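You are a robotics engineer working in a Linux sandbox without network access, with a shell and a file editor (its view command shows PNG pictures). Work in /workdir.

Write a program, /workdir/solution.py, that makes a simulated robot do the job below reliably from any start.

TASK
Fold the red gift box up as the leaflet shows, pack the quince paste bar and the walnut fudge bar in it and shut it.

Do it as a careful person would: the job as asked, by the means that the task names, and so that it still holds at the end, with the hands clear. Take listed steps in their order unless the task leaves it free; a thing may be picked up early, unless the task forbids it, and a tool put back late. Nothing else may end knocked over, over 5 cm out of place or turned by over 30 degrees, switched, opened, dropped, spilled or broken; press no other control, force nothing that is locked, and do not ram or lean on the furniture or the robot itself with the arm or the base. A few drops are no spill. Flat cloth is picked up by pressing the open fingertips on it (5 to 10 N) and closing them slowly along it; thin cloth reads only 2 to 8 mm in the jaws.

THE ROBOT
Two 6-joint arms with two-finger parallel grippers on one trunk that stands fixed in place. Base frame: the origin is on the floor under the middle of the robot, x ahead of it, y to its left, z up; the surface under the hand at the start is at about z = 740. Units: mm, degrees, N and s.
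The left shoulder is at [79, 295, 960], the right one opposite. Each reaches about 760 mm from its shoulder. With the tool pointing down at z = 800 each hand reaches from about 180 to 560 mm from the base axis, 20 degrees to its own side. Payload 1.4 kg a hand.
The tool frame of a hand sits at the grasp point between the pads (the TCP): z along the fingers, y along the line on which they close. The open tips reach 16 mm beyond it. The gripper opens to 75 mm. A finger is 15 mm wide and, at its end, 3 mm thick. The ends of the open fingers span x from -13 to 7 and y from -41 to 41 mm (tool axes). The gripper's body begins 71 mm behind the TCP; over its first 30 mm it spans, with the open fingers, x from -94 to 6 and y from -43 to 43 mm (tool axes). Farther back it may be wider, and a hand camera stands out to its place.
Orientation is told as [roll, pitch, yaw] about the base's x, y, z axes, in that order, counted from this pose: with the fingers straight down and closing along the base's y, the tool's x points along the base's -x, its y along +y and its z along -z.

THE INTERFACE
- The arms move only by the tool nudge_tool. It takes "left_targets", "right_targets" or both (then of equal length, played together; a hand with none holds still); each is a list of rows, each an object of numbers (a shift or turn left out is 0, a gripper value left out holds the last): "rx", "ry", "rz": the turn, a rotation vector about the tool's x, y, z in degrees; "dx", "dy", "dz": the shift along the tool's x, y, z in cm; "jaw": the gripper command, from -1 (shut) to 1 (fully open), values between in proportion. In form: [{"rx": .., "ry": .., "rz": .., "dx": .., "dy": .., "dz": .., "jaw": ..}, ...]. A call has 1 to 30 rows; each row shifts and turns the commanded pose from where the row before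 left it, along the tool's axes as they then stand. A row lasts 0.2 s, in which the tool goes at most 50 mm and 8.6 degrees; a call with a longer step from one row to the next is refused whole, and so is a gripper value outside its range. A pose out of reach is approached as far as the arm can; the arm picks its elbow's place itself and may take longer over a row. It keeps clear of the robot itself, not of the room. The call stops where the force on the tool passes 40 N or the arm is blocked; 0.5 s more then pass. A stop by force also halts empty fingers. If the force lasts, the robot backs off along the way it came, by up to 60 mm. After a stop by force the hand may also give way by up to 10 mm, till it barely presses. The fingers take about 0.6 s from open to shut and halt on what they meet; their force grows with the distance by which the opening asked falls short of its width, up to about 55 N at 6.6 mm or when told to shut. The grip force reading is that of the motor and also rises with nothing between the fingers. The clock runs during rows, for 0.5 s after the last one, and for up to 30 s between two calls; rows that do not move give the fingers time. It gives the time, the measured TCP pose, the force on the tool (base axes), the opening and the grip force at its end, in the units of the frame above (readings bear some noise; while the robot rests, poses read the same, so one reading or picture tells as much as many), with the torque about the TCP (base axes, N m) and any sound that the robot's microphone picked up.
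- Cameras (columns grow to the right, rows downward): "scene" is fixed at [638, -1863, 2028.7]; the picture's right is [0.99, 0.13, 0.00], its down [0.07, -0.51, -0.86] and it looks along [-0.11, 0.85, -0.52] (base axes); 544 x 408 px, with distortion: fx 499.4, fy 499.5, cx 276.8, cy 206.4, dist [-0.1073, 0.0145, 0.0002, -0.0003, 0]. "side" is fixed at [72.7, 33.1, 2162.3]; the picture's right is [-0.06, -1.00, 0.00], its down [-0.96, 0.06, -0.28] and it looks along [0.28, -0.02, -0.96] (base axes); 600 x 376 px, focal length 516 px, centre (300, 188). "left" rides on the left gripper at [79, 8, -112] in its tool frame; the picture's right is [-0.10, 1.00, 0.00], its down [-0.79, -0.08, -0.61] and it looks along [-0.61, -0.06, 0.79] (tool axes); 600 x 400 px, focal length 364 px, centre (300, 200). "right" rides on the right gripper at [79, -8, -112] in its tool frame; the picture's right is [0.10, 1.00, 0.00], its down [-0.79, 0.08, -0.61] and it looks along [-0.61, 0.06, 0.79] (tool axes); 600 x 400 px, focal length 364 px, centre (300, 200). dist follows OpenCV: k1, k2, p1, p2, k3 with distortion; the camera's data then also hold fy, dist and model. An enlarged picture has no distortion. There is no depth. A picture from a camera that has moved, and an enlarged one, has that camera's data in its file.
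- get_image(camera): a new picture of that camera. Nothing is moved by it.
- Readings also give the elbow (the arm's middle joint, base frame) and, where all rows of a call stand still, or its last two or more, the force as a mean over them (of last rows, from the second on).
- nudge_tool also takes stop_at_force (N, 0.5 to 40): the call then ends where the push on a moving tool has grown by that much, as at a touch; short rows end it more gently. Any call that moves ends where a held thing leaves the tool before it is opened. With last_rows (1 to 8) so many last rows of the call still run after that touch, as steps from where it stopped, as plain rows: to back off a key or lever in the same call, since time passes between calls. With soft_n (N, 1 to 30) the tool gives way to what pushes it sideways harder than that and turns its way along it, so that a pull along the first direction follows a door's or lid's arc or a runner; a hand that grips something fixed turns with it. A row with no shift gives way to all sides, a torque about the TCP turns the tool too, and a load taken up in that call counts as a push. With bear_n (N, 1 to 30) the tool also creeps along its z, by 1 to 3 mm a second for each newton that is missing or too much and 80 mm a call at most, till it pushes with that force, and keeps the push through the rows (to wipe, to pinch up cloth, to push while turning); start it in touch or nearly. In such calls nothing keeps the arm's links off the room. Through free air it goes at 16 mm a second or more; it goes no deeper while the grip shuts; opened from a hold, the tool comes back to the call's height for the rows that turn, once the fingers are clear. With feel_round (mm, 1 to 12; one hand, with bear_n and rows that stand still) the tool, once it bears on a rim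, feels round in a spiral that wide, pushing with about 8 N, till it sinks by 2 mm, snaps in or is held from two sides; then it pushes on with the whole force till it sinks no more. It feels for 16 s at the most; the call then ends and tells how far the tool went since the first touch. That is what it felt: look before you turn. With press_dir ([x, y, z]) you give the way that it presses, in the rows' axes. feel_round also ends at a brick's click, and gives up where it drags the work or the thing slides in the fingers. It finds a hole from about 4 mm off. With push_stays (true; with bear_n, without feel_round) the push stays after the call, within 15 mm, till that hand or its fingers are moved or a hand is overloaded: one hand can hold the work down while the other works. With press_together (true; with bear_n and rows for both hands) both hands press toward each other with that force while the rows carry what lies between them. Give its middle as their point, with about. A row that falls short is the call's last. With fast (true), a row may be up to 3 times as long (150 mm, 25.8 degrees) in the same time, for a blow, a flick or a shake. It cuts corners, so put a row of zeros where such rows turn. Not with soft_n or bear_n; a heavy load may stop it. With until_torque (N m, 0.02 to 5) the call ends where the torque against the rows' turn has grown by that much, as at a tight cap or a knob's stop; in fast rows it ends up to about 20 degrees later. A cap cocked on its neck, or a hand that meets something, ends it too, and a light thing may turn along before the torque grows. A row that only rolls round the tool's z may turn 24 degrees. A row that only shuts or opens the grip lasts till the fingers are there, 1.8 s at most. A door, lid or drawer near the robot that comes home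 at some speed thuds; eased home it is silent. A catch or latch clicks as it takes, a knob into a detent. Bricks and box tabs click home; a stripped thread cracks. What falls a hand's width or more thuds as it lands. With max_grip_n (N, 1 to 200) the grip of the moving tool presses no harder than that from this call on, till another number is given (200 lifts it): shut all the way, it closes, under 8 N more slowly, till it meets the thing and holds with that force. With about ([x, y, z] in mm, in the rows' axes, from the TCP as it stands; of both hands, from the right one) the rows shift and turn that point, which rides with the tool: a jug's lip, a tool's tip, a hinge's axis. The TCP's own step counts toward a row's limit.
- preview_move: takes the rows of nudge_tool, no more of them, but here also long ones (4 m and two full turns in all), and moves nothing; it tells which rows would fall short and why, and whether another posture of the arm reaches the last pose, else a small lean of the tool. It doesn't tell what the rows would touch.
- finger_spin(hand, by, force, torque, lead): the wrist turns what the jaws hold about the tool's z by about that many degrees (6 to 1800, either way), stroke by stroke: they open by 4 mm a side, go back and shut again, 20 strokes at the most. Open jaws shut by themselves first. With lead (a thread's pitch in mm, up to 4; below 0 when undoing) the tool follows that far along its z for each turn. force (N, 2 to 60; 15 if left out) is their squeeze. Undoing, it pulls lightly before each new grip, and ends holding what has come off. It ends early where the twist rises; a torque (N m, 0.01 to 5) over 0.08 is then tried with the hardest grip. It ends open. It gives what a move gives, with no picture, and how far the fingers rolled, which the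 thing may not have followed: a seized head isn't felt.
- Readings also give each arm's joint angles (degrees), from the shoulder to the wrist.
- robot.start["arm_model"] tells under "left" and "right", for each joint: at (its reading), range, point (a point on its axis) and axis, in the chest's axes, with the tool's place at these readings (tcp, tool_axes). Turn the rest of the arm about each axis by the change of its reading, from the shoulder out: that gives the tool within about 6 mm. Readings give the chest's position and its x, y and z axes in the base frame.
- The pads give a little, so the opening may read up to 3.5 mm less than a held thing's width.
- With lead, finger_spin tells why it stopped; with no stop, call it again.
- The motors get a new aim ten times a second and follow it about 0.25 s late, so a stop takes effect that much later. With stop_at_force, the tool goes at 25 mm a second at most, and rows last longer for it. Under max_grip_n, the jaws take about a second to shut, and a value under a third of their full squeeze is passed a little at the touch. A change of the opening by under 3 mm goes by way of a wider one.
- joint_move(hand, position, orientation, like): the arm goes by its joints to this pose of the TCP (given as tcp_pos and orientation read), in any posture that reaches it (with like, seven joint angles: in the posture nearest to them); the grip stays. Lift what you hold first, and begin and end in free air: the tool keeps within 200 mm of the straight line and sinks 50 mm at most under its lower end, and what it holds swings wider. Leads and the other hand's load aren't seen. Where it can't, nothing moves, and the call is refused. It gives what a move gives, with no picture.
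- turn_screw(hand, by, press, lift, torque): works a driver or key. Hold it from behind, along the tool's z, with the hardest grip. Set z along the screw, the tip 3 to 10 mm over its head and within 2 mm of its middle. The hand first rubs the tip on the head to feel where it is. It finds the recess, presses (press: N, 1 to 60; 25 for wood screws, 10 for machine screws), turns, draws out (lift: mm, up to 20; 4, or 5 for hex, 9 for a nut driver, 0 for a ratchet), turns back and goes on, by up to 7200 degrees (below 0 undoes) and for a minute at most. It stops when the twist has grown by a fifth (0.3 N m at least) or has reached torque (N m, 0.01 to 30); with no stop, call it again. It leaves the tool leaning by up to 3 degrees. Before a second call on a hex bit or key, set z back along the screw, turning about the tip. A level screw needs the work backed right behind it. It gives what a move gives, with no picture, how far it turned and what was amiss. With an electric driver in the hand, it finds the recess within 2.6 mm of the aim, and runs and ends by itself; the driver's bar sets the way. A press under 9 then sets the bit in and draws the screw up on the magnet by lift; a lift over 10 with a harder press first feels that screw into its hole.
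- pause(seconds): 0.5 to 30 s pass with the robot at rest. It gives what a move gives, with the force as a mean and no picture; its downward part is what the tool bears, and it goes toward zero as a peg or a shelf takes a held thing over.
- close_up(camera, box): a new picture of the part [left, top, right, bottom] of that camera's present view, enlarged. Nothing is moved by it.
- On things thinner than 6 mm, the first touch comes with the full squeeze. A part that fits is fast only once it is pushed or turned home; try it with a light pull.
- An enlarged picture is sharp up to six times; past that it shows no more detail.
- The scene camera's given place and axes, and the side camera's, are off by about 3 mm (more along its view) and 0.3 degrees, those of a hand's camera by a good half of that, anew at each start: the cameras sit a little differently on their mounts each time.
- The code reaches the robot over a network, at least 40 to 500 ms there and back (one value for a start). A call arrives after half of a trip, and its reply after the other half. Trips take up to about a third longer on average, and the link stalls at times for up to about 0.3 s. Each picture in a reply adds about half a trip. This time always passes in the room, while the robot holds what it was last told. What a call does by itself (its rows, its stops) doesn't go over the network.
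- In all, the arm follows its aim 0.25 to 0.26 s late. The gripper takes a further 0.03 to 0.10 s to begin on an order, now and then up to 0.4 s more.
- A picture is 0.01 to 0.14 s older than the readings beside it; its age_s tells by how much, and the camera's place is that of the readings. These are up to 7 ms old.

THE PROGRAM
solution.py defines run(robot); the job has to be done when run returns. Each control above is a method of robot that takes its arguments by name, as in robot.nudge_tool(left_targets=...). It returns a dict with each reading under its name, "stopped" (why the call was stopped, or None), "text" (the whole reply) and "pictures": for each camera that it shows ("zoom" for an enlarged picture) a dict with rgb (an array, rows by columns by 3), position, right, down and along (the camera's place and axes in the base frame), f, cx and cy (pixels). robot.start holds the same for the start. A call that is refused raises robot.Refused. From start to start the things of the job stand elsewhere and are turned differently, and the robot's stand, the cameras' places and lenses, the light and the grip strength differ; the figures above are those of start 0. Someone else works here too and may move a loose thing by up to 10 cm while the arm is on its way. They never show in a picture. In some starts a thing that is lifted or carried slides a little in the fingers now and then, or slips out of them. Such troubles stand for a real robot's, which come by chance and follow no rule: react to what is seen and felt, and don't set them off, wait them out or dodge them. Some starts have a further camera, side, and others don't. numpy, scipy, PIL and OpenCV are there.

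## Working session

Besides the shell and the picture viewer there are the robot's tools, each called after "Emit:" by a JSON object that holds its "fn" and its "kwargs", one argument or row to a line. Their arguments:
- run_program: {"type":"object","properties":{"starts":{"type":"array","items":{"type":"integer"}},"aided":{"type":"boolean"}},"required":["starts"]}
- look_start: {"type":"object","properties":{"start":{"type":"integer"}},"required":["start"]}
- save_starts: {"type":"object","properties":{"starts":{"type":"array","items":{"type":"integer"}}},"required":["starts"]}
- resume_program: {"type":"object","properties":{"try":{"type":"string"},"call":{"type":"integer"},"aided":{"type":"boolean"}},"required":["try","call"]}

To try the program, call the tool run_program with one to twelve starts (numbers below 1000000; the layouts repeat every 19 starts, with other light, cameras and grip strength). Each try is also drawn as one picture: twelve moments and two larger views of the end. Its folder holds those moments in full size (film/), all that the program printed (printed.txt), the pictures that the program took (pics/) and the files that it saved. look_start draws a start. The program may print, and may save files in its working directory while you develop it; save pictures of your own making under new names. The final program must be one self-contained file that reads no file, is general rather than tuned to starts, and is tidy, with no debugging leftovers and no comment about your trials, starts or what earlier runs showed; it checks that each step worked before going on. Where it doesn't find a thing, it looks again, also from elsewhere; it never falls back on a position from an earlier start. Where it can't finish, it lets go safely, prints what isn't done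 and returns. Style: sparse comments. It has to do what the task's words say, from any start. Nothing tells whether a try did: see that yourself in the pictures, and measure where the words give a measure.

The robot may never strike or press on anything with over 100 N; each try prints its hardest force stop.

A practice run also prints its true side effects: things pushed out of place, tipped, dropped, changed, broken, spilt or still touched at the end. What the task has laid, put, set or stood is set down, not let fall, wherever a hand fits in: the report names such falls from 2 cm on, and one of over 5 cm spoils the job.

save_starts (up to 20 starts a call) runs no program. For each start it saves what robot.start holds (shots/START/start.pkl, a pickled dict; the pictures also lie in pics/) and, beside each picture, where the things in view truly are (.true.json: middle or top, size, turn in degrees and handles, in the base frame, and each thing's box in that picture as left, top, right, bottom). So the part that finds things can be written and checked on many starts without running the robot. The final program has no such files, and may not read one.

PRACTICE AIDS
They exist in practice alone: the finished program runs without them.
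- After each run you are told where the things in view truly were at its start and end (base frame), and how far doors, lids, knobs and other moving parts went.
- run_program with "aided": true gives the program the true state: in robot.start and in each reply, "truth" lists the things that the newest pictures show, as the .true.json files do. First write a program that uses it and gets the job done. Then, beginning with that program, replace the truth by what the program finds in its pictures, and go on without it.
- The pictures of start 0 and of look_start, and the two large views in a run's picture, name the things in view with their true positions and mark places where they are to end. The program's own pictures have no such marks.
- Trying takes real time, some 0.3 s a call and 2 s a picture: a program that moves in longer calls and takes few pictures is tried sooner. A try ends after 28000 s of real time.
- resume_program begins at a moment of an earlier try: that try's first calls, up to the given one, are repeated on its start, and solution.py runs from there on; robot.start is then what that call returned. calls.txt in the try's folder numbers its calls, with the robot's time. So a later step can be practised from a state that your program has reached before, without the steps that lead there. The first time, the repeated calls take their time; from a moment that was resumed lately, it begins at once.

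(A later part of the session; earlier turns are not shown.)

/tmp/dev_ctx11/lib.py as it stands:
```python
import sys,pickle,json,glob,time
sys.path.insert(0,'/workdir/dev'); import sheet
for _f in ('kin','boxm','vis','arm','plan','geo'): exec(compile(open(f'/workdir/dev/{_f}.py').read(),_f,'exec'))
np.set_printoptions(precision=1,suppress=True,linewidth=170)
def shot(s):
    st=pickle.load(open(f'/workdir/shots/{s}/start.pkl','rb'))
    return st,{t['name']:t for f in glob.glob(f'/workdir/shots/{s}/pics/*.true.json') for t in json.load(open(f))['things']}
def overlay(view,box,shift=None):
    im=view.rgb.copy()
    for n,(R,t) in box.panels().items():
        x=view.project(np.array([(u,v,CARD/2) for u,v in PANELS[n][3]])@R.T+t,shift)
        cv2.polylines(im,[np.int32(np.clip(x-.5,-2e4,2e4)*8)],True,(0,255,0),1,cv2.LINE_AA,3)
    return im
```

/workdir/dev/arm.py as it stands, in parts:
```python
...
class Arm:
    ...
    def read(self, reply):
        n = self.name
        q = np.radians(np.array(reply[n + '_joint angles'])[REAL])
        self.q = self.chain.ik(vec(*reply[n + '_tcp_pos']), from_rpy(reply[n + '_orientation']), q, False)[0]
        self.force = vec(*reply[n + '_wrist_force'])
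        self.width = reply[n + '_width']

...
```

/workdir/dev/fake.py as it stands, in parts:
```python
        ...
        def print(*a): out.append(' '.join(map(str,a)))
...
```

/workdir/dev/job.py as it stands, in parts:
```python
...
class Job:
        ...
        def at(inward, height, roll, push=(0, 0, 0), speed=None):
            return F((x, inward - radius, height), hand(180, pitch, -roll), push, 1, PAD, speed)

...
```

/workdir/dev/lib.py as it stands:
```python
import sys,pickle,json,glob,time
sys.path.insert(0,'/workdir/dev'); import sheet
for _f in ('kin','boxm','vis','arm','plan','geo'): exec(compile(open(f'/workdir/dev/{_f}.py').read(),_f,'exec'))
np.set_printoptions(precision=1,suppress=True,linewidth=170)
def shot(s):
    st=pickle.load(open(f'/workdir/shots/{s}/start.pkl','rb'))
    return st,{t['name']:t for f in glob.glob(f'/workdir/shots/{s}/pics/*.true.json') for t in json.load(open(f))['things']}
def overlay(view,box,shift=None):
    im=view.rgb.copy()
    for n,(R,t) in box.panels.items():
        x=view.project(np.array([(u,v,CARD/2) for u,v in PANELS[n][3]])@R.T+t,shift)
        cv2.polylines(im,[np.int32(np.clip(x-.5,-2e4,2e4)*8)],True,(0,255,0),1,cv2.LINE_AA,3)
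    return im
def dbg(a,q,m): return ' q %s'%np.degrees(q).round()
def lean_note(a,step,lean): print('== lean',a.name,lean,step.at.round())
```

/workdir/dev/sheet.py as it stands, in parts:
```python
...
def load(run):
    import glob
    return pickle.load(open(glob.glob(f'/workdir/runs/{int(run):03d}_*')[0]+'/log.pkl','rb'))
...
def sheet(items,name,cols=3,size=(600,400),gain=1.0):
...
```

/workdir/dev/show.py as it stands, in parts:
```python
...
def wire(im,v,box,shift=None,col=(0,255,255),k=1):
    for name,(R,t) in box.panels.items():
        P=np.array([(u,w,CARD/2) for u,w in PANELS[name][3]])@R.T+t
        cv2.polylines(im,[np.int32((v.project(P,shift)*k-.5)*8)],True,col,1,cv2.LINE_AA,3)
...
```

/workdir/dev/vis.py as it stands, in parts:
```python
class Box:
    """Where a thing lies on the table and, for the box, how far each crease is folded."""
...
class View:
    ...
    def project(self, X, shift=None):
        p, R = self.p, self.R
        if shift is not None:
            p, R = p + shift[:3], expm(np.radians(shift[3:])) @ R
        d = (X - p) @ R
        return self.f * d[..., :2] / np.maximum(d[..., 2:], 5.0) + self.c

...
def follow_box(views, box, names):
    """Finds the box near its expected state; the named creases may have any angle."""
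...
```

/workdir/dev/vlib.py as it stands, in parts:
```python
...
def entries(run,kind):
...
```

```bash
cd /workdir && cat dev/t60.py; python3 - <<'P'
import pickle,glob
for s in (57,58,59,63,64,65,66,68,71):
    L=pickle.load(open(f'runs/094_start{s}/log.pkl','rb'))
    for i,(n,k,r) in enumerate(L):
        if r.get('stopped'): print(s,i,n,[ (a,len(b)) for a,b in k.items() if 'targets' in a],r['stopped'][:230])
P
sed -n '1,40p' runs/094_start68/printed.txt | cut -c1-200
```

```text
import sys; sys.path.insert(0,'/workdir/dev')
import pickle,numpy as np
exec(open('dev/lib.py').read())
np.set_printoptions(precision=1,suppress=True,linewidth=170)
run,n=sys.argv[1],int(sys.argv[2]); h=sys.argv[3]
L=pickle.load(open(f'runs/{run}/log.pkl','rb')); st=L[0][2]; a=Arm(h,st)
prev=L[n-1][2]; a.read(prev); print('start q',np.degrees(a.q))
# commanded pose: integrate all rows from the last joint_move
p=R=None
for k,(name,args,r) in enumerate(L[:n+1]):
    if name=='joint_move' and args['hand']==h: p,R=np.array(args['position']),from_rpy(args['orientation']); q=a.chain.q0
    if name=='nudge_tool':
        for row in args.get(h+'_targets',[]):
            p=p+R@np.array([row[x] for x in('dx','dy','dz')])*10; R=R@expm(np.radians([row[x] for x in('rx','ry','rz')])); q=a.chain.ik(p,R,q)[0]
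            if k==n: print(np.degrees(q),(p+R@TIP).round())
a.read(L[n][2]); print('end q',np.degrees(a.q))
57 55 nudge_tool [('left_targets', 6), ('right_targets', 6)] stopped in row 4 (right hand): the force on the tool passed its limit at 40 N (the readings are from after the stop); the commanded pose is now the measured one
59 52 nudge_tool [('left_targets', 6), ('right_targets', 6)] stopped in row 4 (left hand): the force on the tool passed its limit at 40 N (the readings are from after the stop); the commanded pose is now the measured one
64 220 nudge_tool [('right_targets', 6)] stopped in row 6 (right hand): the force on the tool passed its limit at 40 N (the readings are from after the stop); the commanded pose is now the measured one
65 220 nudge_tool [('right_targets', 6)] stopped in row 6 (right hand): the force on the tool passed its limit at 40 N (the readings are from after the stop); the commanded pose is now the measured one
68 47 nudge_tool [('left_targets', 16)] stopped in row 9 (left hand): the held thing left the tool; the commanded pose is now the measured one
68 475 nudge_tool [('left_targets', 16)] stopped in row 10 (right hand): the force on the tool passed its limit at 40 N (the readings are from after the stop); the commanded pose is now the measured one
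== lean left 2 [ 295.  330. 1005.]
cal {'x': np.float64(416.22689440322284), 'y': np.float64(74.06923773903104), 'yaw': np.float64(-59.301798343168414)} ([420.0, 75.0, 741.0], -59.0, 0) [[-0.1, 1.1, -0.1, 0.0, -1.1, 1.6, 0.4, 2.3, 5.6,
{'quince paste bar': (array([485.3, 345.4, 740. ]), 118, np.float32(0.82), ([486.0, 343.0, 749.0], -61.0)), 'walnut fudge bar': (array([ 331.7, -223. ,  740. ]), 86, np.float32(0.5), ([338.0, -223.0, 
MARK clear_quince_paste_bar_away 38 t 69.2 real 61
bar 40 quince moved 4 at 484 346 117 ([486.0, 343.0, 749.0], -61.0)
over bar l 42 tip (-204 197 34) err (4 -2 -2) F (-2 -5 1) w75.0 |  box 420,75,741 -59 0
bar 43 quince moved 6 at 484 349 116 ([486.0, 343.0, 749.0], -61.0)
gripped l 45 tip (-204 196 7) err (2 0 0) F (1 0 3) w51.9 |  box 420,75,741 -59 0
Starting over: the quince paste bar has slipped from the fingers
see 57 sh 0.90/575 at 417 74 -59 d -3 -1 -0.4 
MARK clear_walnut_fudge_bar_away 57 t 99.9 real 87
bar 59 walnut moved 3 at 333 -224 87 ([338.0, -223.0, 749.0], 87.0)
over bar r 61 tip (213 -233 33) err (-1 4 -1) F (0 0 -2) w75.0 |  box 420,75,741 -59 0
bar 62 walnut moved 2 at 334 -224 87 ([338.0, -223.0, 749.0], 87.0)
gripped r 64 tip (214 -230 7) err (-2 3 0) F (0 0 4) w51.7 |  box 420,75,741 -59 0
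down r 67 tip (365 -315 8) err (3 6 -1) F (-1 -1 8) w51.7 |  box 420,75,741 -59 0
bar 69 walnut moved 2 at 344 -401 -20 ([347.0, -398.0, 749.0], -20.0)
see 73 sh 0.90/576 at 418 74 -59 d -2 -1 -0.4 
MARK lay_blank_ready 73 t 127.8 real 114
glance 77 3 gain 2578 of 173928
caged l 78 tip (-81 216 2) err (-1 5 -4) F (-4 4 7) w0.0 |  box 419,75,742 -59 0
caged r 78 tip (138 -68 1) err (3 4 -3) F (1 -7 2) w0.1 |  box 419,75,742 -59 0
slide 0.0 0.0 l 79 tip (-81 215 1) err (-9 1 -3) F (-3 0 5) w0.0 |  box 432,57,742 -52 0
slide 0.0 0.0 r 79 tip (141 -69 1) err (-12 -3 -3) F (-1 -8 1) w0.1 |  box 432,57,742 -52 0
slide 0.0 0.0 l 80 tip (-85 213 0) err (-12 1 -2) F (-4 -1 6) w0.0 |  box 438,42,742 -46 0
slide 0.0 0.0 r 80 tip (135 -69 1) err (-11 -4 -3) F (-1 -3 2) w0.1 |  box 438,42,742 -46 0
slide 0.0 0.0 l 81 tip (-85 212 1) err (-19 -6 -3) F (5 8 4) w0.0 |  box 442,35,742 -42 0
slide 0.0 0.0 r 81 tip (136 -69 2) err (-9 -4 -4) F (3 6 4) w0.1 |  box 442,35,742 -42 0
slide 0.0 0.0 l 82 tip (-87 211 1) err (-22 -9 -3) F (4 7 4) w0.0 |  box 440,26,742 -38 0
slide 0.0 0.0 r 82 tip (137 -67 2) err (-4 0 -4) F (2 5 4) w0.1 |  box 440,26,742 -38 0
slide 0.0 0.0 l 83 tip (-87 211 1) err (-19 -5 -3) F (5 7 2) w0.0 |  box 439,13,742 -31 0
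slide 0.0 0.0 r 83 tip (136 -68 3) err (-4 1 -5) F (2 3 4) w0.1 |  box 439,13,742 -31 0
slide 0.0 0.0 l 84 tip (-90 211 1) err (-15 -1 -3) F (6 7 4) w0.0 |  box 436,-2,742 -25 0
slide 0.0 0.0 r 84 tip (137 -62 3) err (-3 0 -5) F (3 2 2) w0.1 |  box 436,-2,742 -25 0
slide 0.0 0.0 l 85 tip (-87 216 0) err (0 10 -2) F (5 4 3) w0.0 |  box 431,-21,742 -15 0
slide 0.0 0.0 r 85 tip (136 -62 4) err (-3 0 -6) F (4 4 4) w0.1 |  box 431,-21,742 -15 0
slide 0.0 0.0 l 86 tip (-89 217 0) err (5 12 -2) F (6 3 3) w0.0 |  box 432,-35,742 -8 0
slide 0.0 0.0 r 86 tip (135 -60 4) err (-3 -2 -6) F (3 1 3) w0.1 |  box 432,-35,742 -8 0
see 90 sh 0.84/568 at 425 -40 -10 d -3 -2 0.1 
MARK raise_back_wall 90 t 151.9 real 148
```

```bash
cd /workdir && sed -n '/MARK bend_tuck/,$p' runs/094_start59/printed.txt | cut -c1-230 | head -24
```

```text
MARK bend_tuck 319 t 691.6 real 752
tuck gripped l 321 tip (-28 59 187) err (1 -1 1) F (-2 -2 0) w1.9 | topR=83 bearR=89 wingR=90 back=85 lid=2.9 tuck=9 bearL=89 wingL=87 fearL=90 outerL=90 topL=80 innerL=99 box 440,-3,741 -92 0
lid held l 322 tip (-28 63 185) err (1 1 2) F (-2 -4 8) w1.9 | topR=83 bearR=89 wingR=90 back=85 lid=0.8 tuck=9 bearL=89 wingL=87 fearL=90 outerL=90 topL=80 innerL=99 box 440,-3,742 -92 0
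tuck l 323 tip (-28 67 166) err (2 5 -1) F (-1 -2 6) w1.9 | topR=83 wingR=90 back=85 tuck=101 front=86 bearL=89 wingL=87 fearL=90 outerL=90 topL=80 innerL=99 box 441,-2,747 -92 6
lid free l 327 tip (-76 -7 209) err (2 3 2) F (2 3 -1) w25.0 | topR=83 wingR=90 back=85 lid=1.5 tuck=58 front=86 bearL=89 wingL=87 fearL=90 outerL=90 topL=80 innerL=99 box 439,-3,741 -91 0
see 330 sh 0.88/986 at 439 -3 -91 d -0 0 0.1 back=85 lid=1(-0) tuck=57(-1)
MARK shut_lid 330 t 718.4 real 778
astride l 332 tip (-10 65 160) err (1 -1 1) F (2 7 4) w60.9 | topR=83 wingR=90 back=86 lid=16 tuck=98 front=86 bearL=90 wingL=87 fearL=90 outerL=90 topL=80 innerL=99 box 439,-3,741 -91 0
gathered l 333 tip (-10 39 138) err (2 -5 3) F (1 5 4) w34.6 | topR=83 wingR=90 back=88 lid=14 tuck=131 front=86 bearL=90 wingL=87 fearL=90 outerL=90 topL=80 innerL=99 box 439,-3,741 -91 0
see 334 sh 0.85/378 at 438 -1 -91 d -1 2 0.0 lid=15(+1) tuck=131(-0)
in l 335 tip (-9 -17 88) err (1 7 7) F (2 2 3) w35.6 | topR=83 wingR=90 back=91 lid=71 tuck=122 front=86 bearL=90 wingL=89 fearL=90 outerL=90 topL=80 innerL=99 box 437,-2,741 -92 0
open l 336 tip (-7 -16 77) err (0 0 6) F (0 2 4) w75.1 | innerR=97 topR=83 wingR=90 fearR=90 lid=79 tuck=97 front=85 wingL=89 fearL=90 outerL=90 topL=80 innerL=99 box 436,-1,741 -92 0
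see 337 sh 0.84/343 at 434 -2 -91 d -2 -1 1.0 lid=80(+0) tuck=100(+3)
close l 338 tip (-9 -22 61) err (4 5 6) F (-5 -3 19) w75.0 | innerR=97 topR=83 wingR=90 fearR=90 lid=91 tuck=88 front=85 wingL=89 fearL=90 outerL=90 topL=80 innerL=99 box 434,0,741 -92 0
held l 339 tip (-9 -21 61) err (3 5 6) F (-5 -2 16) w75.0 | innerR=97 topR=83 wingR=90 fearR=90 lid=92 tuck=88 front=85 wingL=89 fearL=90 outerL=90 topL=80 innerL=99 box 434,0,741 -92 0
off l 340 tip (-9 -20 135) err (3 4 2) F (-1 -1 -3) w75.1 | innerR=97 topR=83 wingR=90 fearR=90 lid=91 tuck=88 front=85 wingL=89 fearL=90 outerL=90 topL=80 innerL=99 box 434,0,741 -92 0
see 343 sh 0.89/753 at 432 -0 -91 d -2 -0 0.9 back=92 lid=81 tuck=100
close l 346 tip (-13 -33 61) err (3 8 7) F (-6 -2 18) w74.3 | topR=83 wingR=90 fearR=90 lid=92 tuck=88 front=85 bearL=90 wingL=89 fearL=90 outerL=90 topL=80 innerL=99 box 436,-2,741 -91 0
held l 347 tip (-14 -33 61) err (3 8 7) F (-5 -3 15) w75.0 | topR=83 wingR=90 fearR=90 lid=92 tuck=87 front=85 bearL=90 wingL=89 fearL=90 outerL=90 topL=80 innerL=99 box 436,-3,741 -91 0
off l 348 tip (-13 -29 135) err (2 4 2) F (0 0 -2) w75.1 | topR=83 wingR=90 fearR=90 lid=92 tuck=87 front=85 bearL=90 wingL=89 fearL=90 outerL=90 topL=80 innerL=99 box 436,-3,741 -91 0
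see 351 sh 0.88/756 at 434 -3 -91 d -2 0 0.4 back=91 lid=81 tuck=99
close l 354 tip (-13 -36 60) err (2 9 7) F (-6 -3 16) w75.0 | topR=83 wingR=90 fearR=90 lid=93 tuck=87 front=85 bearL=90 wingL=89 fearL=90 outerL=90 topL=80 innerL=99 box 439,-6,741 -91 0
held l 355 tip (-13 -35 60) err (2 9 7) F (-4 -3 16) w75.0 | topR=83 wingR=90 fearR=89 lid=93 tuck=86 front=85 bearL=90 wingL=89 fearL=90 outerL=90 topL=80 innerL=99 box 439,-6,741 -91 0
off l 356 tip (-12 -32 136) err (1 6 2) F (-1 -1 -3) w75.1 | innerR=97 topR=83 wingR=90 fearR=89 lid=93 tuck=86 front=85 wingL=89 fearL=90 outerL=90 topL=80 innerL=99 box 439,-6,741 -91 0
```

View /workdir/runs/094_start59/film.png

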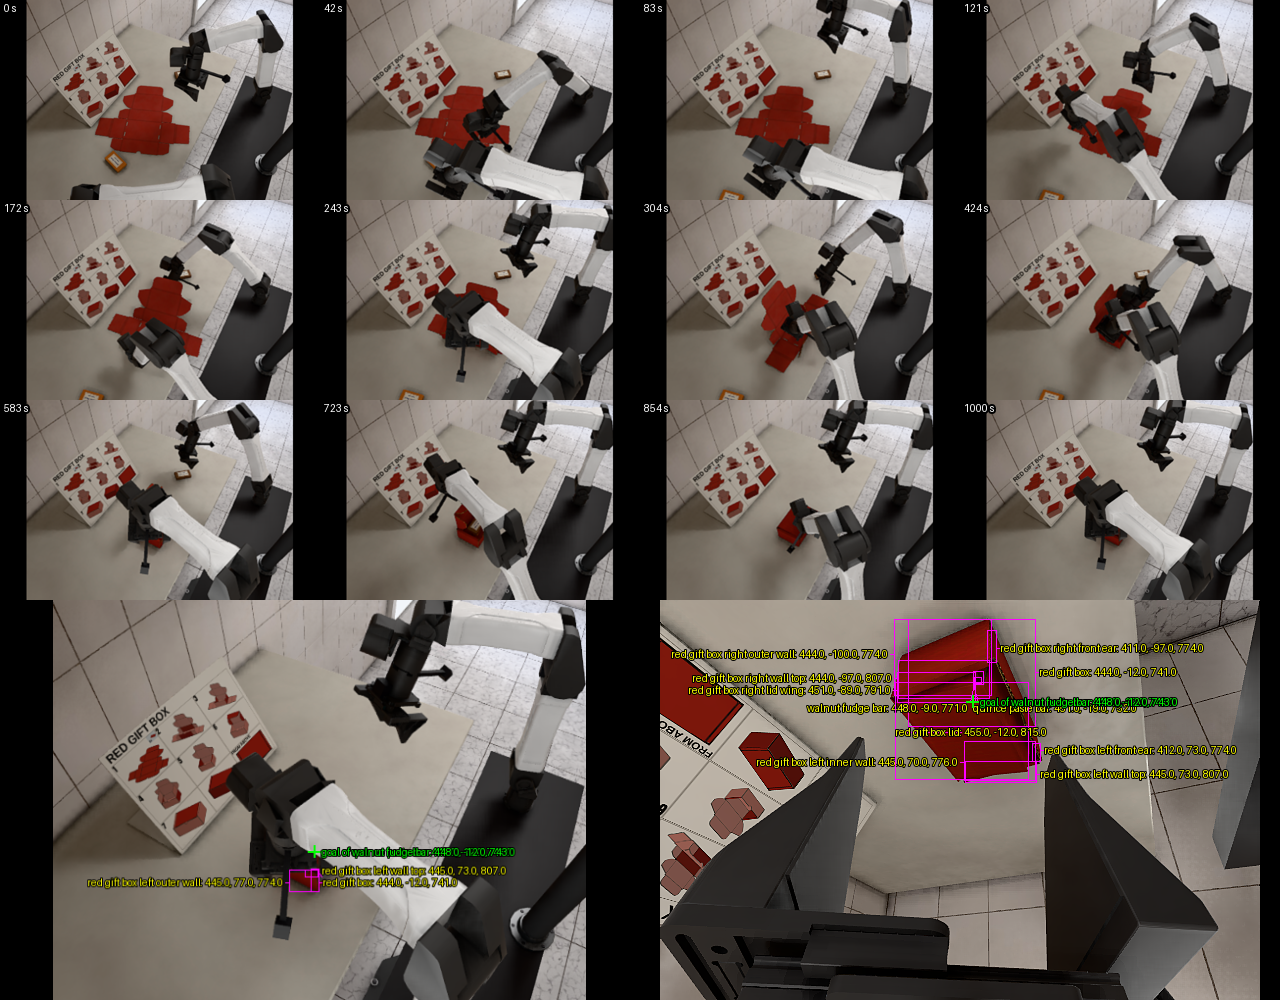

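```bash
cd /workdir && cat dev/show.py dev/vlib.py | head -60; python3 - <<'P'
import pickle
for run,a,b in (('094_start59',338,362),('094_start71',341,347),('090_start41',-8,None)):
  L=pickle.load(open(f'runs/{run}/log.pkl','rb'))
  for i,(n,k,r) in list(enumerate(L))[a:b]:
    T={t['name'][13:]:(t.get('now'),t.get('centre')) for t in r.get('truth',[])}
    print(run,i,n,r.get('time_s'),T.get('lid'),T.get('back wall'),T.get('left lid wing'))
P
```

```text
"""show.py RUN kind [indices]: contact sheet of recorded views with the true model drawn in"""
import sys,glob,pickle,numpy as np,cv2
exec(open('dev/lib.py').read())
def load(run):
    return pickle.load(open(glob.glob(f'runs/{run}*/seen.pkl')[0],'rb'))
def mkview(d):
    v=View(dict(rgb=d['rgb'],f=d['f'],cx=d['c'][0],cy=d['c'][1],position=d['p'],right=d['R'][:,0],down=d['R'][:,1],along=d['R'][:,2])); v.name=d['arm']; return v
def truebox(e):
    c,y,_=e['T']['box']; return Box(c[0],c[1],y,**{k:v for k,v in e['T'].items() if k in PANELS})
def wire(im,v,box,shift=None,col=(0,255,255),k=1):
    for name,(R,t) in box.panels.items():
        P=np.array([(u,w,CARD/2) for u,w in PANELS[name][3]])@R.T+t
        cv2.polylines(im,[np.int32((v.project(P,shift)*k-.5)*8)],True,col,1,cv2.LINE_AA,3)
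def sheet(ims,cols=3,out='pics/s.png'):
    h,w=ims[0].shape[:2]; ims=ims+[np.zeros_like(ims[0])]*(-len(ims)%cols)
    cv2.imwrite(out,np.vstack([np.hstack(ims[i:i+cols]) for i in range(0,len(ims),cols)])[...,::-1])
if __name__=='__main__':
    S=[e for e in load(sys.argv[1]) if e['kind'] in sys.argv[2].split(',')]
    if len(sys.argv)>3: S=[S[int(i)] for i in sys.argv[3].split(',')]
    ims=[]
    for i,e in enumerate(S):
        for d in e['views']:
            v=mkview(d); im=v.rgb.copy()
            if e['kind']=='covered':
                p,R=e['hands'][v.name][:2]
                for x in v.project(p+np.array(e['names'])@R.T): cv2.circle(im,tuple(np.int32(x)),1,(0,255,0),-1)
            elif len(sys.argv)<5: wire(im,v,truebox(e))
            cv2.putText(im,f"{i} n{e['n']} {v.name}",(5,15),0,.5,(0,255,0),1); ims.append(im)
    sheet(ims,min(3,len(ims)))
"""vision test on recorded views: vt.py RUN.. """
exec(open('dev/show.py').read().split("if __name__")[0])
def entries(run,kind):
    f=glob.glob(f'runs/{run}*/seen.pkl')[0]; st=pickle.load(open(f.replace('seen','log'),'rb'))[0][2]
    if 'arm_model' not in st: st=pickle.load(open('shots/%s/start.pkl'%f.split('start')[1].split('/')[0],'rb'))
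    arms={h:Arm(h,st) for h in ('left','right')}
    for e in pickle.load(open(f,'rb')):
        if e['kind']!=kind: continue
        for h,a in arms.items(): a.cal=e['cal'][h]; a.width,a.q=e['hands'][h][2:]
        V=[mkview(d) for d in e['views']]
        for v,d in zip(V,e['views']): v.cover(arms['left'].solids()+arms['right'].solids()); v.arm=arms[v.name]; v.q=d['q']; v.side=d['side']
        yield e,V
def report(run,e,fit,t):
    b,T=fit.box,truebox(e)
    print(run,e['n'],'%.1fs'%t,'sh %.2f/%d'%(fit.share,fit.close),'d %.0f %.0f %.1f'%(b['x']-T['x'],b['y']-T['y'],wrapped(b['yaw']-T['yaw'])),
      ' '.join(f"{n}={b[n]:.0f}"+(f"({b[n]-T[n]:+.0f})" if n in e['fresh'] else '')+('!!' if n in e['fresh'] and abs(b[n]-T[n])>5 else '') for n in e['names']))
094_start59 338 nudge_tool 737.1 (91.4, [434.0, 0.0, 804.0]) None (89.1, [437.0, 77.0, 780.0])
094_start59 339 pause 749.8 (91.5, [434.0, 0.0, 804.0]) None (89.1, [438.0, 77.0, 780.0])
094_start59 340 nudge_tool 753.0 (91.3, [434.0, 0.0, 804.0]) None (89.1, [437.0, 77.0, 780.0])
094_start59 341 nudge_tool 755.3 None None (89.1, [437.0, 77.0, 780.0])
094_start59 342 get_image None None None (89.1, [437.0, 77.0, 780.0])
094_start59 343 get_image None None None (89.1, [437.0, 77.0, 780.0])
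094_start59 344 nudge_tool 759.6 (91.3, [434.0, 0.0, 804.0]) None (89.1, [437.0, 77.0, 780.0])
094_start59 345 nudge_tool 761.8 (91.3, [434.0, 0.0, 804.0]) None (89.1, [437.0, 77.0, 780.0])
094_start59 346 nudge_tool 763.4 (91.8, [437.0, -2.0, 804.0]) None (89.1, [440.0, 75.0, 780.0])
094_start59 347 pause 776.0 (92.1, [437.0, -3.0, 804.0]) None (89.1, [440.0, 75.0, 780.0])
094_start59 348 nudge_tool 779.3 (92.0, [437.0, -3.0, 804.0]) None (89.1, [440.0, 75.0, 780.0])
094_start59 349 nudge_tool 781.6 None None (89.1, [440.0, 75.0, 780.0])
094_start59 350 get_image None None None (89.1, [440.0, 75.0, 780.0])
094_start59 351 get_image None None None (89.1, [440.0, 75.0, 780.0])
094_start59 352 nudge_tool 785.9 (92.0, [437.0, -3.0, 804.0]) None (89.1, [440.0, 75.0, 780.0])
094_start59 353 nudge_tool 788.0 (92.0, [437.0, -3.0, 804.0]) None (89.1, [440.0, 75.0, 780.0])
094_start59 354 nudge_tool 789.6 (92.7, [441.0, -6.0, 804.0]) None (89.1, [443.0, 71.0, 780.0])
094_start59 355 pause 802.2 (93.0, [441.0, -6.0, 804.0]) None (89.1, [444.0, 71.0, 780.0])
094_start59 356 nudge_tool 805.5 (93.0, [441.0, -6.0, 804.0]) None (89.1, [444.0, 71.0, 780.0])
094_start59 357 nudge_tool 807.8 None None (89.1, [444.0, 71.0, 780.0])
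094_start59 358 get_image None None None (89.1, [444.0, 71.0, 780.0])
094_start59 359 get_image None None None (89.1, [444.0, 71.0, 780.0])
094_start59 360 nudge_tool 812.1 (93.0, [441.0, -6.0, 804.0]) None (89.1, [444.0, 71.0, 780.0])
094_start59 361 nudge_tool 814.1 (93.0, [441.0, -6.0, 804.0]) None (89.1, [444.0, 71.0, 780.0])
094_start71 341 nudge_tool 760.1 (91.4, [434.0, 15.0, 804.0]) (91.2, [487.0, 13.0, 774.0]) (89.5, [438.0, 92.0, 780.0])
094_start71 342 pause 772.8 (91.4, [435.0, 15.0, 804.0]) (91.1, [488.0, 13.0, 774.0]) (89.5, [439.0, 92.0, 780.0])
094_start71 343 nudge_tool 776.0 (91.1, [434.0, 15.0, 804.0]) None (89.5, [438.0, 92.0, 781.0])
094_start71 344 nudge_tool 778.4 None None (89.5, [438.0, 92.0, 781.0])
094_start71 345 get_image None None None (89.5, [438.0, 92.0, 781.0])
094_start71 346 get_image None None None (89.5, [438.0, 92.0, 781.0])
090_start41 333 nudge_tool 810.0 (77.2, [420.0, -14.0, 817.0]) (91.2, [472.0, -16.0, 774.0]) (89.4, [418.0, 63.0, 794.0])
090_start41 334 get_image None (77.2, [420.0, -14.0, 817.0]) (91.2, [472.0, -16.0, 774.0]) (89.4, [418.0, 63.0, 794.0])
090_start41 335 nudge_tool 814.0 (91.4, [419.0, -14.0, 804.0]) (91.2, [472.0, -16.0, 774.0]) (89.4, [422.0, 63.0, 780.0])
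090_start41 336 pause 826.8 (91.5, [419.0, -14.0, 804.0]) None (89.4, [423.0, 63.0, 780.0])
090_start41 337 nudge_tool 830.1 (87.1, [419.0, -14.0, 808.0]) (91.1, [472.0, -16.0, 774.0]) (89.4, [421.0, 63.0, 784.0])
090_start41 338 nudge_tool 832.4 None None (89.4, [421.0, 63.0, 784.0])
090_start41 339 get_image None None None (89.4, [421.0, 63.0, 784.0])
090_start41 340 get_image None None None (89.4, [421.0, 63.0, 784.0])
```

```bash
cd /workdir && cat > dev/t70.py <<'P'
exec(open('dev/vlib.py').read())
ims=[]
for run,n in (('094_start59',343),('094_start71',346),('094_start59',415)):
    for e,V in entries(run,'box'):
        if e['n']!=n: continue
        fit=follow_box(V,Box(**e['box']),e['names']); print(run,n,{k:round(fit.box[k]) for k in e['names']+['front','wingL','wingR']},fit.share)
        for v,sh in zip(V,fit.shifts):
            c=v.project(fit.box.at(0,0,40)).astype(int)
            for draw in (0,1):
                im=cv2.resize(v.rgb,None,fx=2,fy=2,interpolation=cv2.INTER_CUBIC)
                if draw: wire(im,v,fit.box,sh,k=2)
                ims.append(cv2.getRectSubPix(im,(400,360),(2.*c[0],2.*c[1])))
sheet(ims,4)
P
cat dev/lib.py; python3 dev/t70.py
```

```text
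import sys,pickle,json,glob,time
sys.path.insert(0,'/workdir/dev'); import sheet
for _f in ('kin','boxm','vis','arm','plan','geo'): exec(compile(open(f'/workdir/dev/{_f}.py').read(),_f,'exec'))
np.set_printoptions(precision=1,suppress=True,linewidth=170)
def shot(s):
    st=pickle.load(open(f'/workdir/shots/{s}/start.pkl','rb'))
    return st,{t['name']:t for f in glob.glob(f'/workdir/shots/{s}/pics/*.true.json') for t in json.load(open(f))['things']}
def overlay(view,box,shift=None):
    im=view.rgb.copy()
    for n,(R,t) in box.panels.items():
        x=view.project(np.array([(u,v,CARD/2) for u,v in PANELS[n][3]])@R.T+t,shift)
        cv2.polylines(im,[np.int32(np.clip(x-.5,-2e4,2e4)*8)],True,(0,255,0),1,cv2.LINE_AA,3)
    return im
def dbg(a,q,m): return ' q %s'%np.degrees(q).round()
def lean_note(a,step,lean): print('== lean',a.name,lean,step.at.round())
094_start59 343 {'back': 92, 'lid': 81, 'tuck': 100, 'front': 86, 'wingL': 86, 'wingR': 89} 0.8921800947867299
094_start71 346 {'back': 93, 'lid': 83, 'tuck': 95, 'front': 86, 'wingL': 90, 'wingR': 90} 0.8611111111111112
094_start59 415 {'back': 84, 'lid': 87, 'tuck': 94, 'front': 86, 'wingL': 86, 'wingR': 88} 0.8786565547128927
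```

View /workdir/pics/s.png

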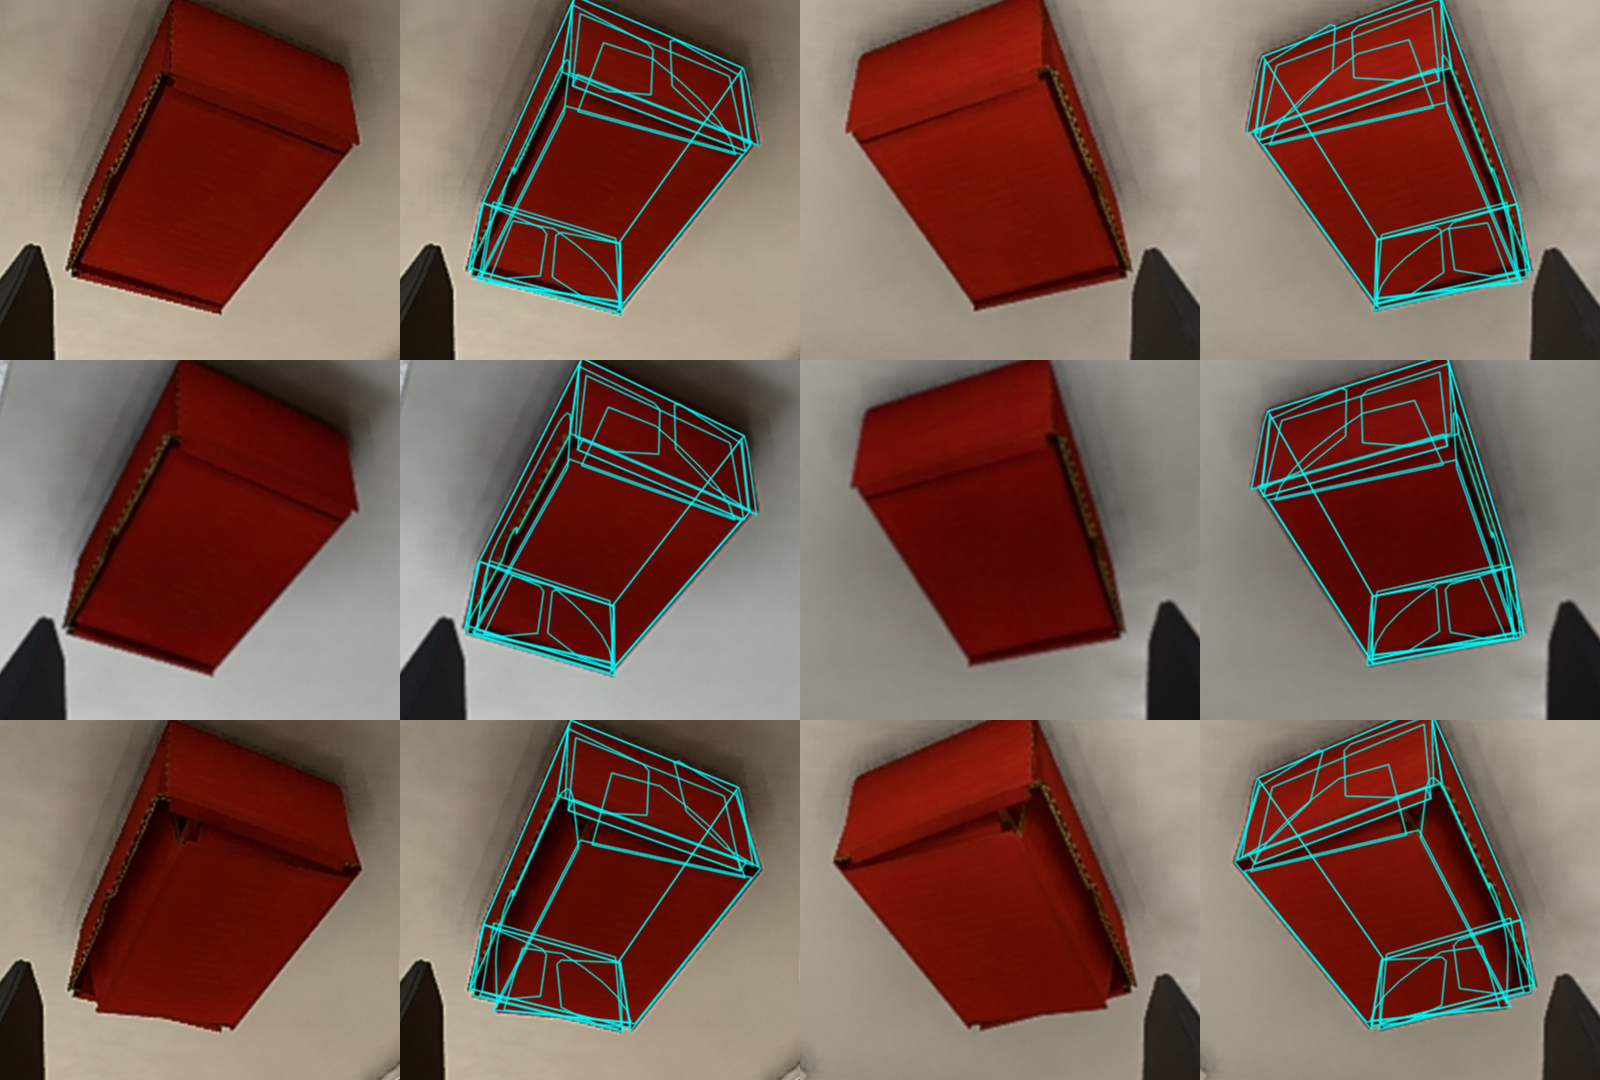

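```bash
cd /workdir && sed -n '/MARK raise_back_wall/,$p' runs/094_start66/printed.txt | grep -v "^engaged\|^scoop\|^under\|^glance" | sed 's/ box [0-9,-]* .*//' | cut -c1-190 | head -78
```

```text
MARK raise_back_wall 88 t 134.6 real 146
hold r 92 tip (-43 -69 -3) err (5 1 2) F (-3 -4 26) w0.0 | outerR=0.6
whole l 101 tip (-44 167 238) err (3 6 -3) F (1 0 -2) w75.0 | outerL=4 front=36 outerR=4 back=12 lid=10 tuck=2.5
hold r 105 tip (-28 -5 -2) err (-4 -3 2) F (-2 -7 21) w0.0 | outerL=0.7 front=14 outerR=0.7 back=13 lid=10 tuck=3
curl top l 106 tip (-40 20 212) err (7 5 -1) F (-3 2 -1) w75.0 | outerL=0.7 front=14 outerR=0.7 back=93 lid=10 tuck=4
curl off l 107 tip (-45 176 24) err (3 2 3) F (1 1 2) w0.0 | outerL=0.7 front=14 outerR=0.7 back=42 lid=0.8 tuck=1.4
pushed 136 l 108 tip (-32 20 36) err (8 1 3) F (-5 4 6) w0.0 | front=14 bearL=-2.0 back=136 lid=-0.8 tuck=0.7 bearR=-2.0
pushed 142 l 109 tip (-33 17 31) err (9 -2 0) F (-5 7 12) w0.0 | front=14 bearL=-10 back=140 lid=-6 tuck=-1.6 bearR=-10
pushed 144 l 110 tip (-33 16 30) err (9 -1 2) F (-4 7 15) w0.0 | front=14 bearL=-15 back=142 lid=-8 tuck=-2.4 bearR=-15
pushed 145 l 111 tip (-33 16 29) err (9 -1 3) F (-2 7 15) w0.0 | front=14 bearL=-17 back=143 lid=-10 tuck=-2.8 bearR=-17
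held 145 l 113 tip (-32 15 29) err (8 0 3) F (-2 7 13) w0.0 | front=14 bearL=-20 back=144 lid=-10 tuck=-3 bearR=-20
back off l 116 tip (-32 146 84) err (2 0 1) F (0 0 -2) w0.0 | front=14 bearL=-8 back=83 tuck=-1.3 bearR=-8
see 120 sh 0.87/611 at 397 -39 -11 d -8 6 1.6 back=84(+1) front=13(-0) lid=-2(-1) bearL=-8(-0) bearR=-7
MARK raise_front_wall 120 t 207.4 real 232
hold l 126 tip (-49 25 -3) err (5 4 2) F (-3 -2 18) w0.0 | front=14 bearL=-8 back=76 bearR=-8
wedged r 127 tip (-32 -105 9) err (6 4 6) F (3 0 -4) w0.1 | front=17 bearL=-8 back=76 bearR=-8
pushed 136 r 128 tip (-34 -9 36) err (6 -1 3) F (-5 -5 7) w0.1 | fearR=-5 front=137 fearL=-5 bearL=-8 back=76 bearR=-8
pushed 144 r 129 tip (-35 -5 31) err (6 1 1) F (-3 -8 13) w0.1 | fearR=-18 front=144 fearL=-18 bearL=-8 back=76 bearR=-8
held 144 r 131 tip (-35 -4 30) err (6 0 1) F (-3 -6 8) w0.1 | fearR=-24 front=145 fearL=-24 bearL=-8 back=76 bearR=-8
front off r 135 tip (-27 -135 86) err (2 0 0) F (1 1 -3) w0.1 | fearR=-11 front=85 fearL=-11 bearL=-8 back=76 tuck=-1.3
see 138 sh 0.93/728 at 398 -39 -11 d -7 6 1.6 back=77(+1) front=86(+0) lid=-2(-2) fearL=-10(+0) fearR=-11(-0)
MARK turn_box 138 t 248.1 real 271
gripped l 140 tip (-53 -50 45) err (1 2 3) F (0 -1 4) w2.5 | fearR=-11 front=91 fearL=-11 bearL=-8 back=75 bearR=-8
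turned l 141 tip (-52 -60 45) err (3 5 3) F (-1 -3 1) w2.5 | fearR=-11 front=91 fearL=-11 bearL=-8 back=72 bearR=-8
see 145 sh 0.94/672 at 418 1 -91 d -8 7 1.1 back=72 front=85 lid=0(+0)
MARK fold_right_ears_in 145 t 265.4 real 290
pin l 150 tip (-39 -25 -4) err (-2 4 4) F (-1 -4 25) w0.1 | fearR=-11 front=85 fearL=-11 bearL=-8 back=72
bearR r 154 tip (49 39 29) err (0 -7 -4) F (2 -3 2) w0.0 | fearR=-11 front=85 fearL=-11 bearL=-8 back=60 bearR=142
bearR off r 155 tip (168 29 80) err (0 1 1) F (-1 -2 -2) w0.0 | fearR=-11 front=85 fearL=-11 bearL=-8 back=68 bearR=83
fearR r 159 tip (48 -43 21) err (5 9 0) F (1 3 -1) w0.0 | fearR=153 front=75 fearL=-11 bearL=-8 back=68 bearR=83
fearR off r 160 tip (171 -33 78) err (0 2 1) F (-1 0 -2) w0.0 | fearR=90 front=75 fearL=-11 bearL=-8 back=68 bearR=83
see 162 sh 0.98/197 at 420 1 -91 d -7 7 0.8 front=75(-0) back=67(-0) fearR=89(-0) bearR=82(-1)
MARK fold_left_ears_in 162 t 311.0 real 337
see 166 sh 0.93/581 at 418 1 -91 d -8 7 1.2 front=75 back=68
pin r 171 tip (27 -24 -3) err (2 4 3) F (3 -5 24) w0.0 | fearR=90 front=75 fearL=-11 back=68 bearR=83
bearL l 175 tip (-66 37 28) err (1 -7 -3) F (-1 -3 2) w0.1 | fearR=90 front=75 fearL=-11 bearL=141 back=61 bearR=82
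bearL off l 176 tip (-182 21 79) err (0 2 2) F (0 0 -3) w0.1 | fearR=90 front=75 fearL=-11 bearL=82 back=68 bearR=82
fearL l 180 tip (-60 -49 21) err (-5 8 1) F (0 3 -1) w0.1 | fearR=90 front=73 fearL=162 bearL=82 back=68 bearR=82
fearL off l 181 tip (-182 -43 80) err (0 1 -1) F (0 1 -2) w0.1 | fearR=90 front=73 fearL=95 bearL=82 back=68 bearR=82
see 183 sh 0.97/191 at 420 2 -91 d -7 7 1.3 front=73(-0) back=68(+0) fearL=94(-1) bearL=81(-1)
MARK raise_left_outer_wall 183 t 362.8 real 392
back held l 185 tip (-83 52 25) err (1 -1 6) F (-1 6 -4) w0.0 | fearR=90 front=73 fearL=95 bearL=82 back=93 bearR=82
back up l 186 tip (-147 -43 187) err (0 2 -2) F (0 0 -2) w0.0 | fearR=90 front=73 fearL=95 bearL=82 back=84 bearR=82
front up l 187 tip (-147 -73 188) err (1 2 -3) F (1 -2 -2) w0.0 | fearR=90 front=86 fearL=95 bearL=82 back=84 bearR=82
side 90 l 197 tip (-88 -19 116) err (-7 3 -1) F (-1 0 -2) w29.7 | innerL=9 topL=17 fearR=89 outerL=83 front=86 fearL=95 bearL=88 back=82 bearR=82
side off l 198 tip (-224 -21 155) err (2 2 -2) F (0 -1 -3) w29.7 | innerL=5 fearR=89 outerL=43 front=86 fearL=95 bearL=82 back=82 bearR=82
see 200 sh 0.82/192 at 423 1 -90 d -5 5 1.7 front=86(-0) back=82(+0) outerL=44(+1)
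MARK lock_left_inner_wall 200 t 410.0 real 450
roll 0 l 202 tip (-91 -19 114) err (-7 5 -1) F (-1 1 -2) w0.2 | innerL=6 topL=13 fearR=89 outerL=85 front=86 fearL=95 bearL=88 back=80 bearR=82
roll 125 l 204 tip (-58 -12 37) err (8 -1 7) F (-1 -2 3) w64.0 | innerL=62 topL=73 fearR=89 outerL=88 front=86 fearL=92 bearL=89 back=81 bearR=82
roll 160 l 205 tip (-79 -11 22) err (9 -3 3) F (3 0 3) w28.0 | innerL=90 topL=76 fearR=89 outerL=89 front=86 fearL=90 bearL=89 back=81 bearR=82
home l 206 tip (-91 -12 25) err (1 -4 1) F (2 3 0) w8.9 | innerL=112 topL=68 fearR=89 outerL=90 front=86 fearL=90 bearL=90 back=82 bearR=82
light l 208 tip (-91 -14 26) err (1 -1 4) F (1 1 0) w8.7 | innerL=112 topL=68 fearR=89 outerL=90 front=86 fearL=90 bearL=90 back=82 bearR=82
down l 209 tip (-89 -18 20) err (0 3 6) F (0 -3 24) w8.7 | innerL=112 topL=68 fearR=89 outerL=90 front=86 fearL=90 bearL=90 back=82 bearR=82
light l 212 tip (-90 -16 28) err (0 0 2) F (1 1 0) w8.5 | innerL=112 topL=68 fearR=89 outerL=90 front=86 fearL=90 bearL=90 back=82 bearR=82
down l 213 tip (-91 -22 18) err (1 7 8) F (0 -4 28) w8.5 | innerL=112 topL=68 fearR=89 outerL=90 front=86 fearL=90 bearL=90 back=82 bearR=82
light l 216 tip (-90 -16 29) err (1 1 1) F (0 2 1) w8.6 | innerL=113 topL=67 fearR=89 outerL=90 front=86 fearL=90 bearL=90 back=82 bearR=82
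down l 217 tip (-92 -24 15) err (2 9 11) F (-1 -5 29) w8.6 | innerL=112 topL=68 fearR=89 outerL=90 front=86 fearL=90 bearL=90 back=82 bearR=82
rolled l 219 tip (-91 -43 109) err (2 3 1) F (-1 1 -2) w39.7 | innerL=67 topL=41 fearR=89 outerL=51 front=86 fearL=89 bearL=82 back=82 bearR=82
see 221 sh 0.63/104 at 425 3 -90 d -4 7 1.6 front=85(-1) back=82(+1) outerL=51(-0) innerL=55(-13)
upright l 223 tip (-94 -21 47) err (-3 6 3) F (-2 -1 -3) w60.1 | innerL=67 topL=41 fearR=89 outerL=90 front=86 fearL=92 bearL=91 back=80 bearR=82
roll 125 l 224 tip (-53 -17 42) err (4 3 5) F (-1 -3 2) w50.5 | innerL=93 topL=36 fearR=89 outerL=85 front=86 fearL=93 bearL=88 back=81 bearR=82
roll 160 l 225 tip (-81 -17 17) err (11 3 8) F (2 0 2) w28.5 | innerL=108 topL=64 fearR=89 outerL=90 front=86 fearL=90 bearL=89 back=82 bearR=82
home l 226 tip (-91 -17 23) err (1 2 3) F (2 4 0) w8.5 | innerL=113 topL=67 fearR=89 outerL=90 front=85 fearL=90 bearL=90 back=82 bearR=82
light l 228 tip (-91 -18 25) err (0 3 5) F (0 1 0) w8.5 | innerL=114 topL=66 fearR=89 outerL=90 front=85 fearL=90 bearL=90 back=82 bearR=82
down l 229 tip (-90 -21 19) err (0 7 7) F (-1 -3 23) w8.5 | innerL=113 topL=66 fearR=89 outerL=90 front=85 fearL=90 bearL=90 back=82 bearR=82
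light l 232 tip (-90 -19 26) err (0 4 4) F (-1 0 0) w9.1 | innerL=113 topL=67 fearR=89 outerL=90 front=85 fearL=90 bearL=90 back=82 bearR=82
down l 233 tip (-91 -26 -3) err (1 11 29) F (2 1 14) w9.7 | innerL=109 topL=71 fearR=89 outerL=90 front=85 fearL=90 bearL=90 back=82 bearR=82
light l 236 tip (-90 -20 21) err (1 7 9) F (0 1 0) w8.6 | innerL=114 topL=66 fearR=89 outerL=90 front=85 fearL=90 bearL=90 back=82 bearR=82
down l 237 tip (-91 -27 11) err (2 14 15) F (-2 -4 26) w9.0 | innerL=112 topL=68 fearR=89 outerL=90 front=85 fearL=90 bearL=90 back=82 bearR=82
rolled l 239 tip (-89 -43 110) err (1 3 0) F (-1 0 -3) w39.9 | innerL=68 topL=41 fearR=89 outerL=52 front=85 fearL=89 bearL=82 back=82 bearR=82
see 241 sh 0.67/108 at 425 5 -90 d -5 7 1.7 front=85(-1) back=83(+1) outerL=51(-0) innerL=55(-13)
upright l 243 tip (-93 -20 47) err (-3 6 2) F (-3 0 -5) w60.0 | innerL=68 topL=41 fearR=89 outerL=91 front=85 fearL=93 bearL=91 back=80 bearR=82
roll 125 l 244 tip (-53 -17 43) err (5 5 4) F (-2 -3 3) w50.9 | innerL=90 topL=38 fearR=89 outerL=85 front=86 fearL=94 bearL=88 back=81 bearR=82
roll 160 l 245 tip (-83 -18 17) err (12 5 8) F (2 -1 3) w28.1 | innerL=110 topL=64 fearR=89 outerL=90 front=86 fearL=90 bearL=89 back=81 bearR=82
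home l 246 tip (-91 -17 21) err (1 3 5) F (2 2 0) w8.1 | innerL=114 topL=66 fearR=89 outerL=90 front=85 fearL=90 bearL=90 back=82 bearR=82
light l 248 tip (-90 -18 24) err (0 5 6) F (0 0 -4) w8.9 | innerL=114 topL=66 fearR=89 outerL=90 front=85 fearL=90 bearL=90 back=82 bearR=82
down l 249 tip (-90 -22 17) err (0 8 9) F (-1 -2 21) w8.9 | innerL=114 topL=66 fearR=89 outerL=90 front=85 fearL=90 bearL=90 back=82 bearR=82
```

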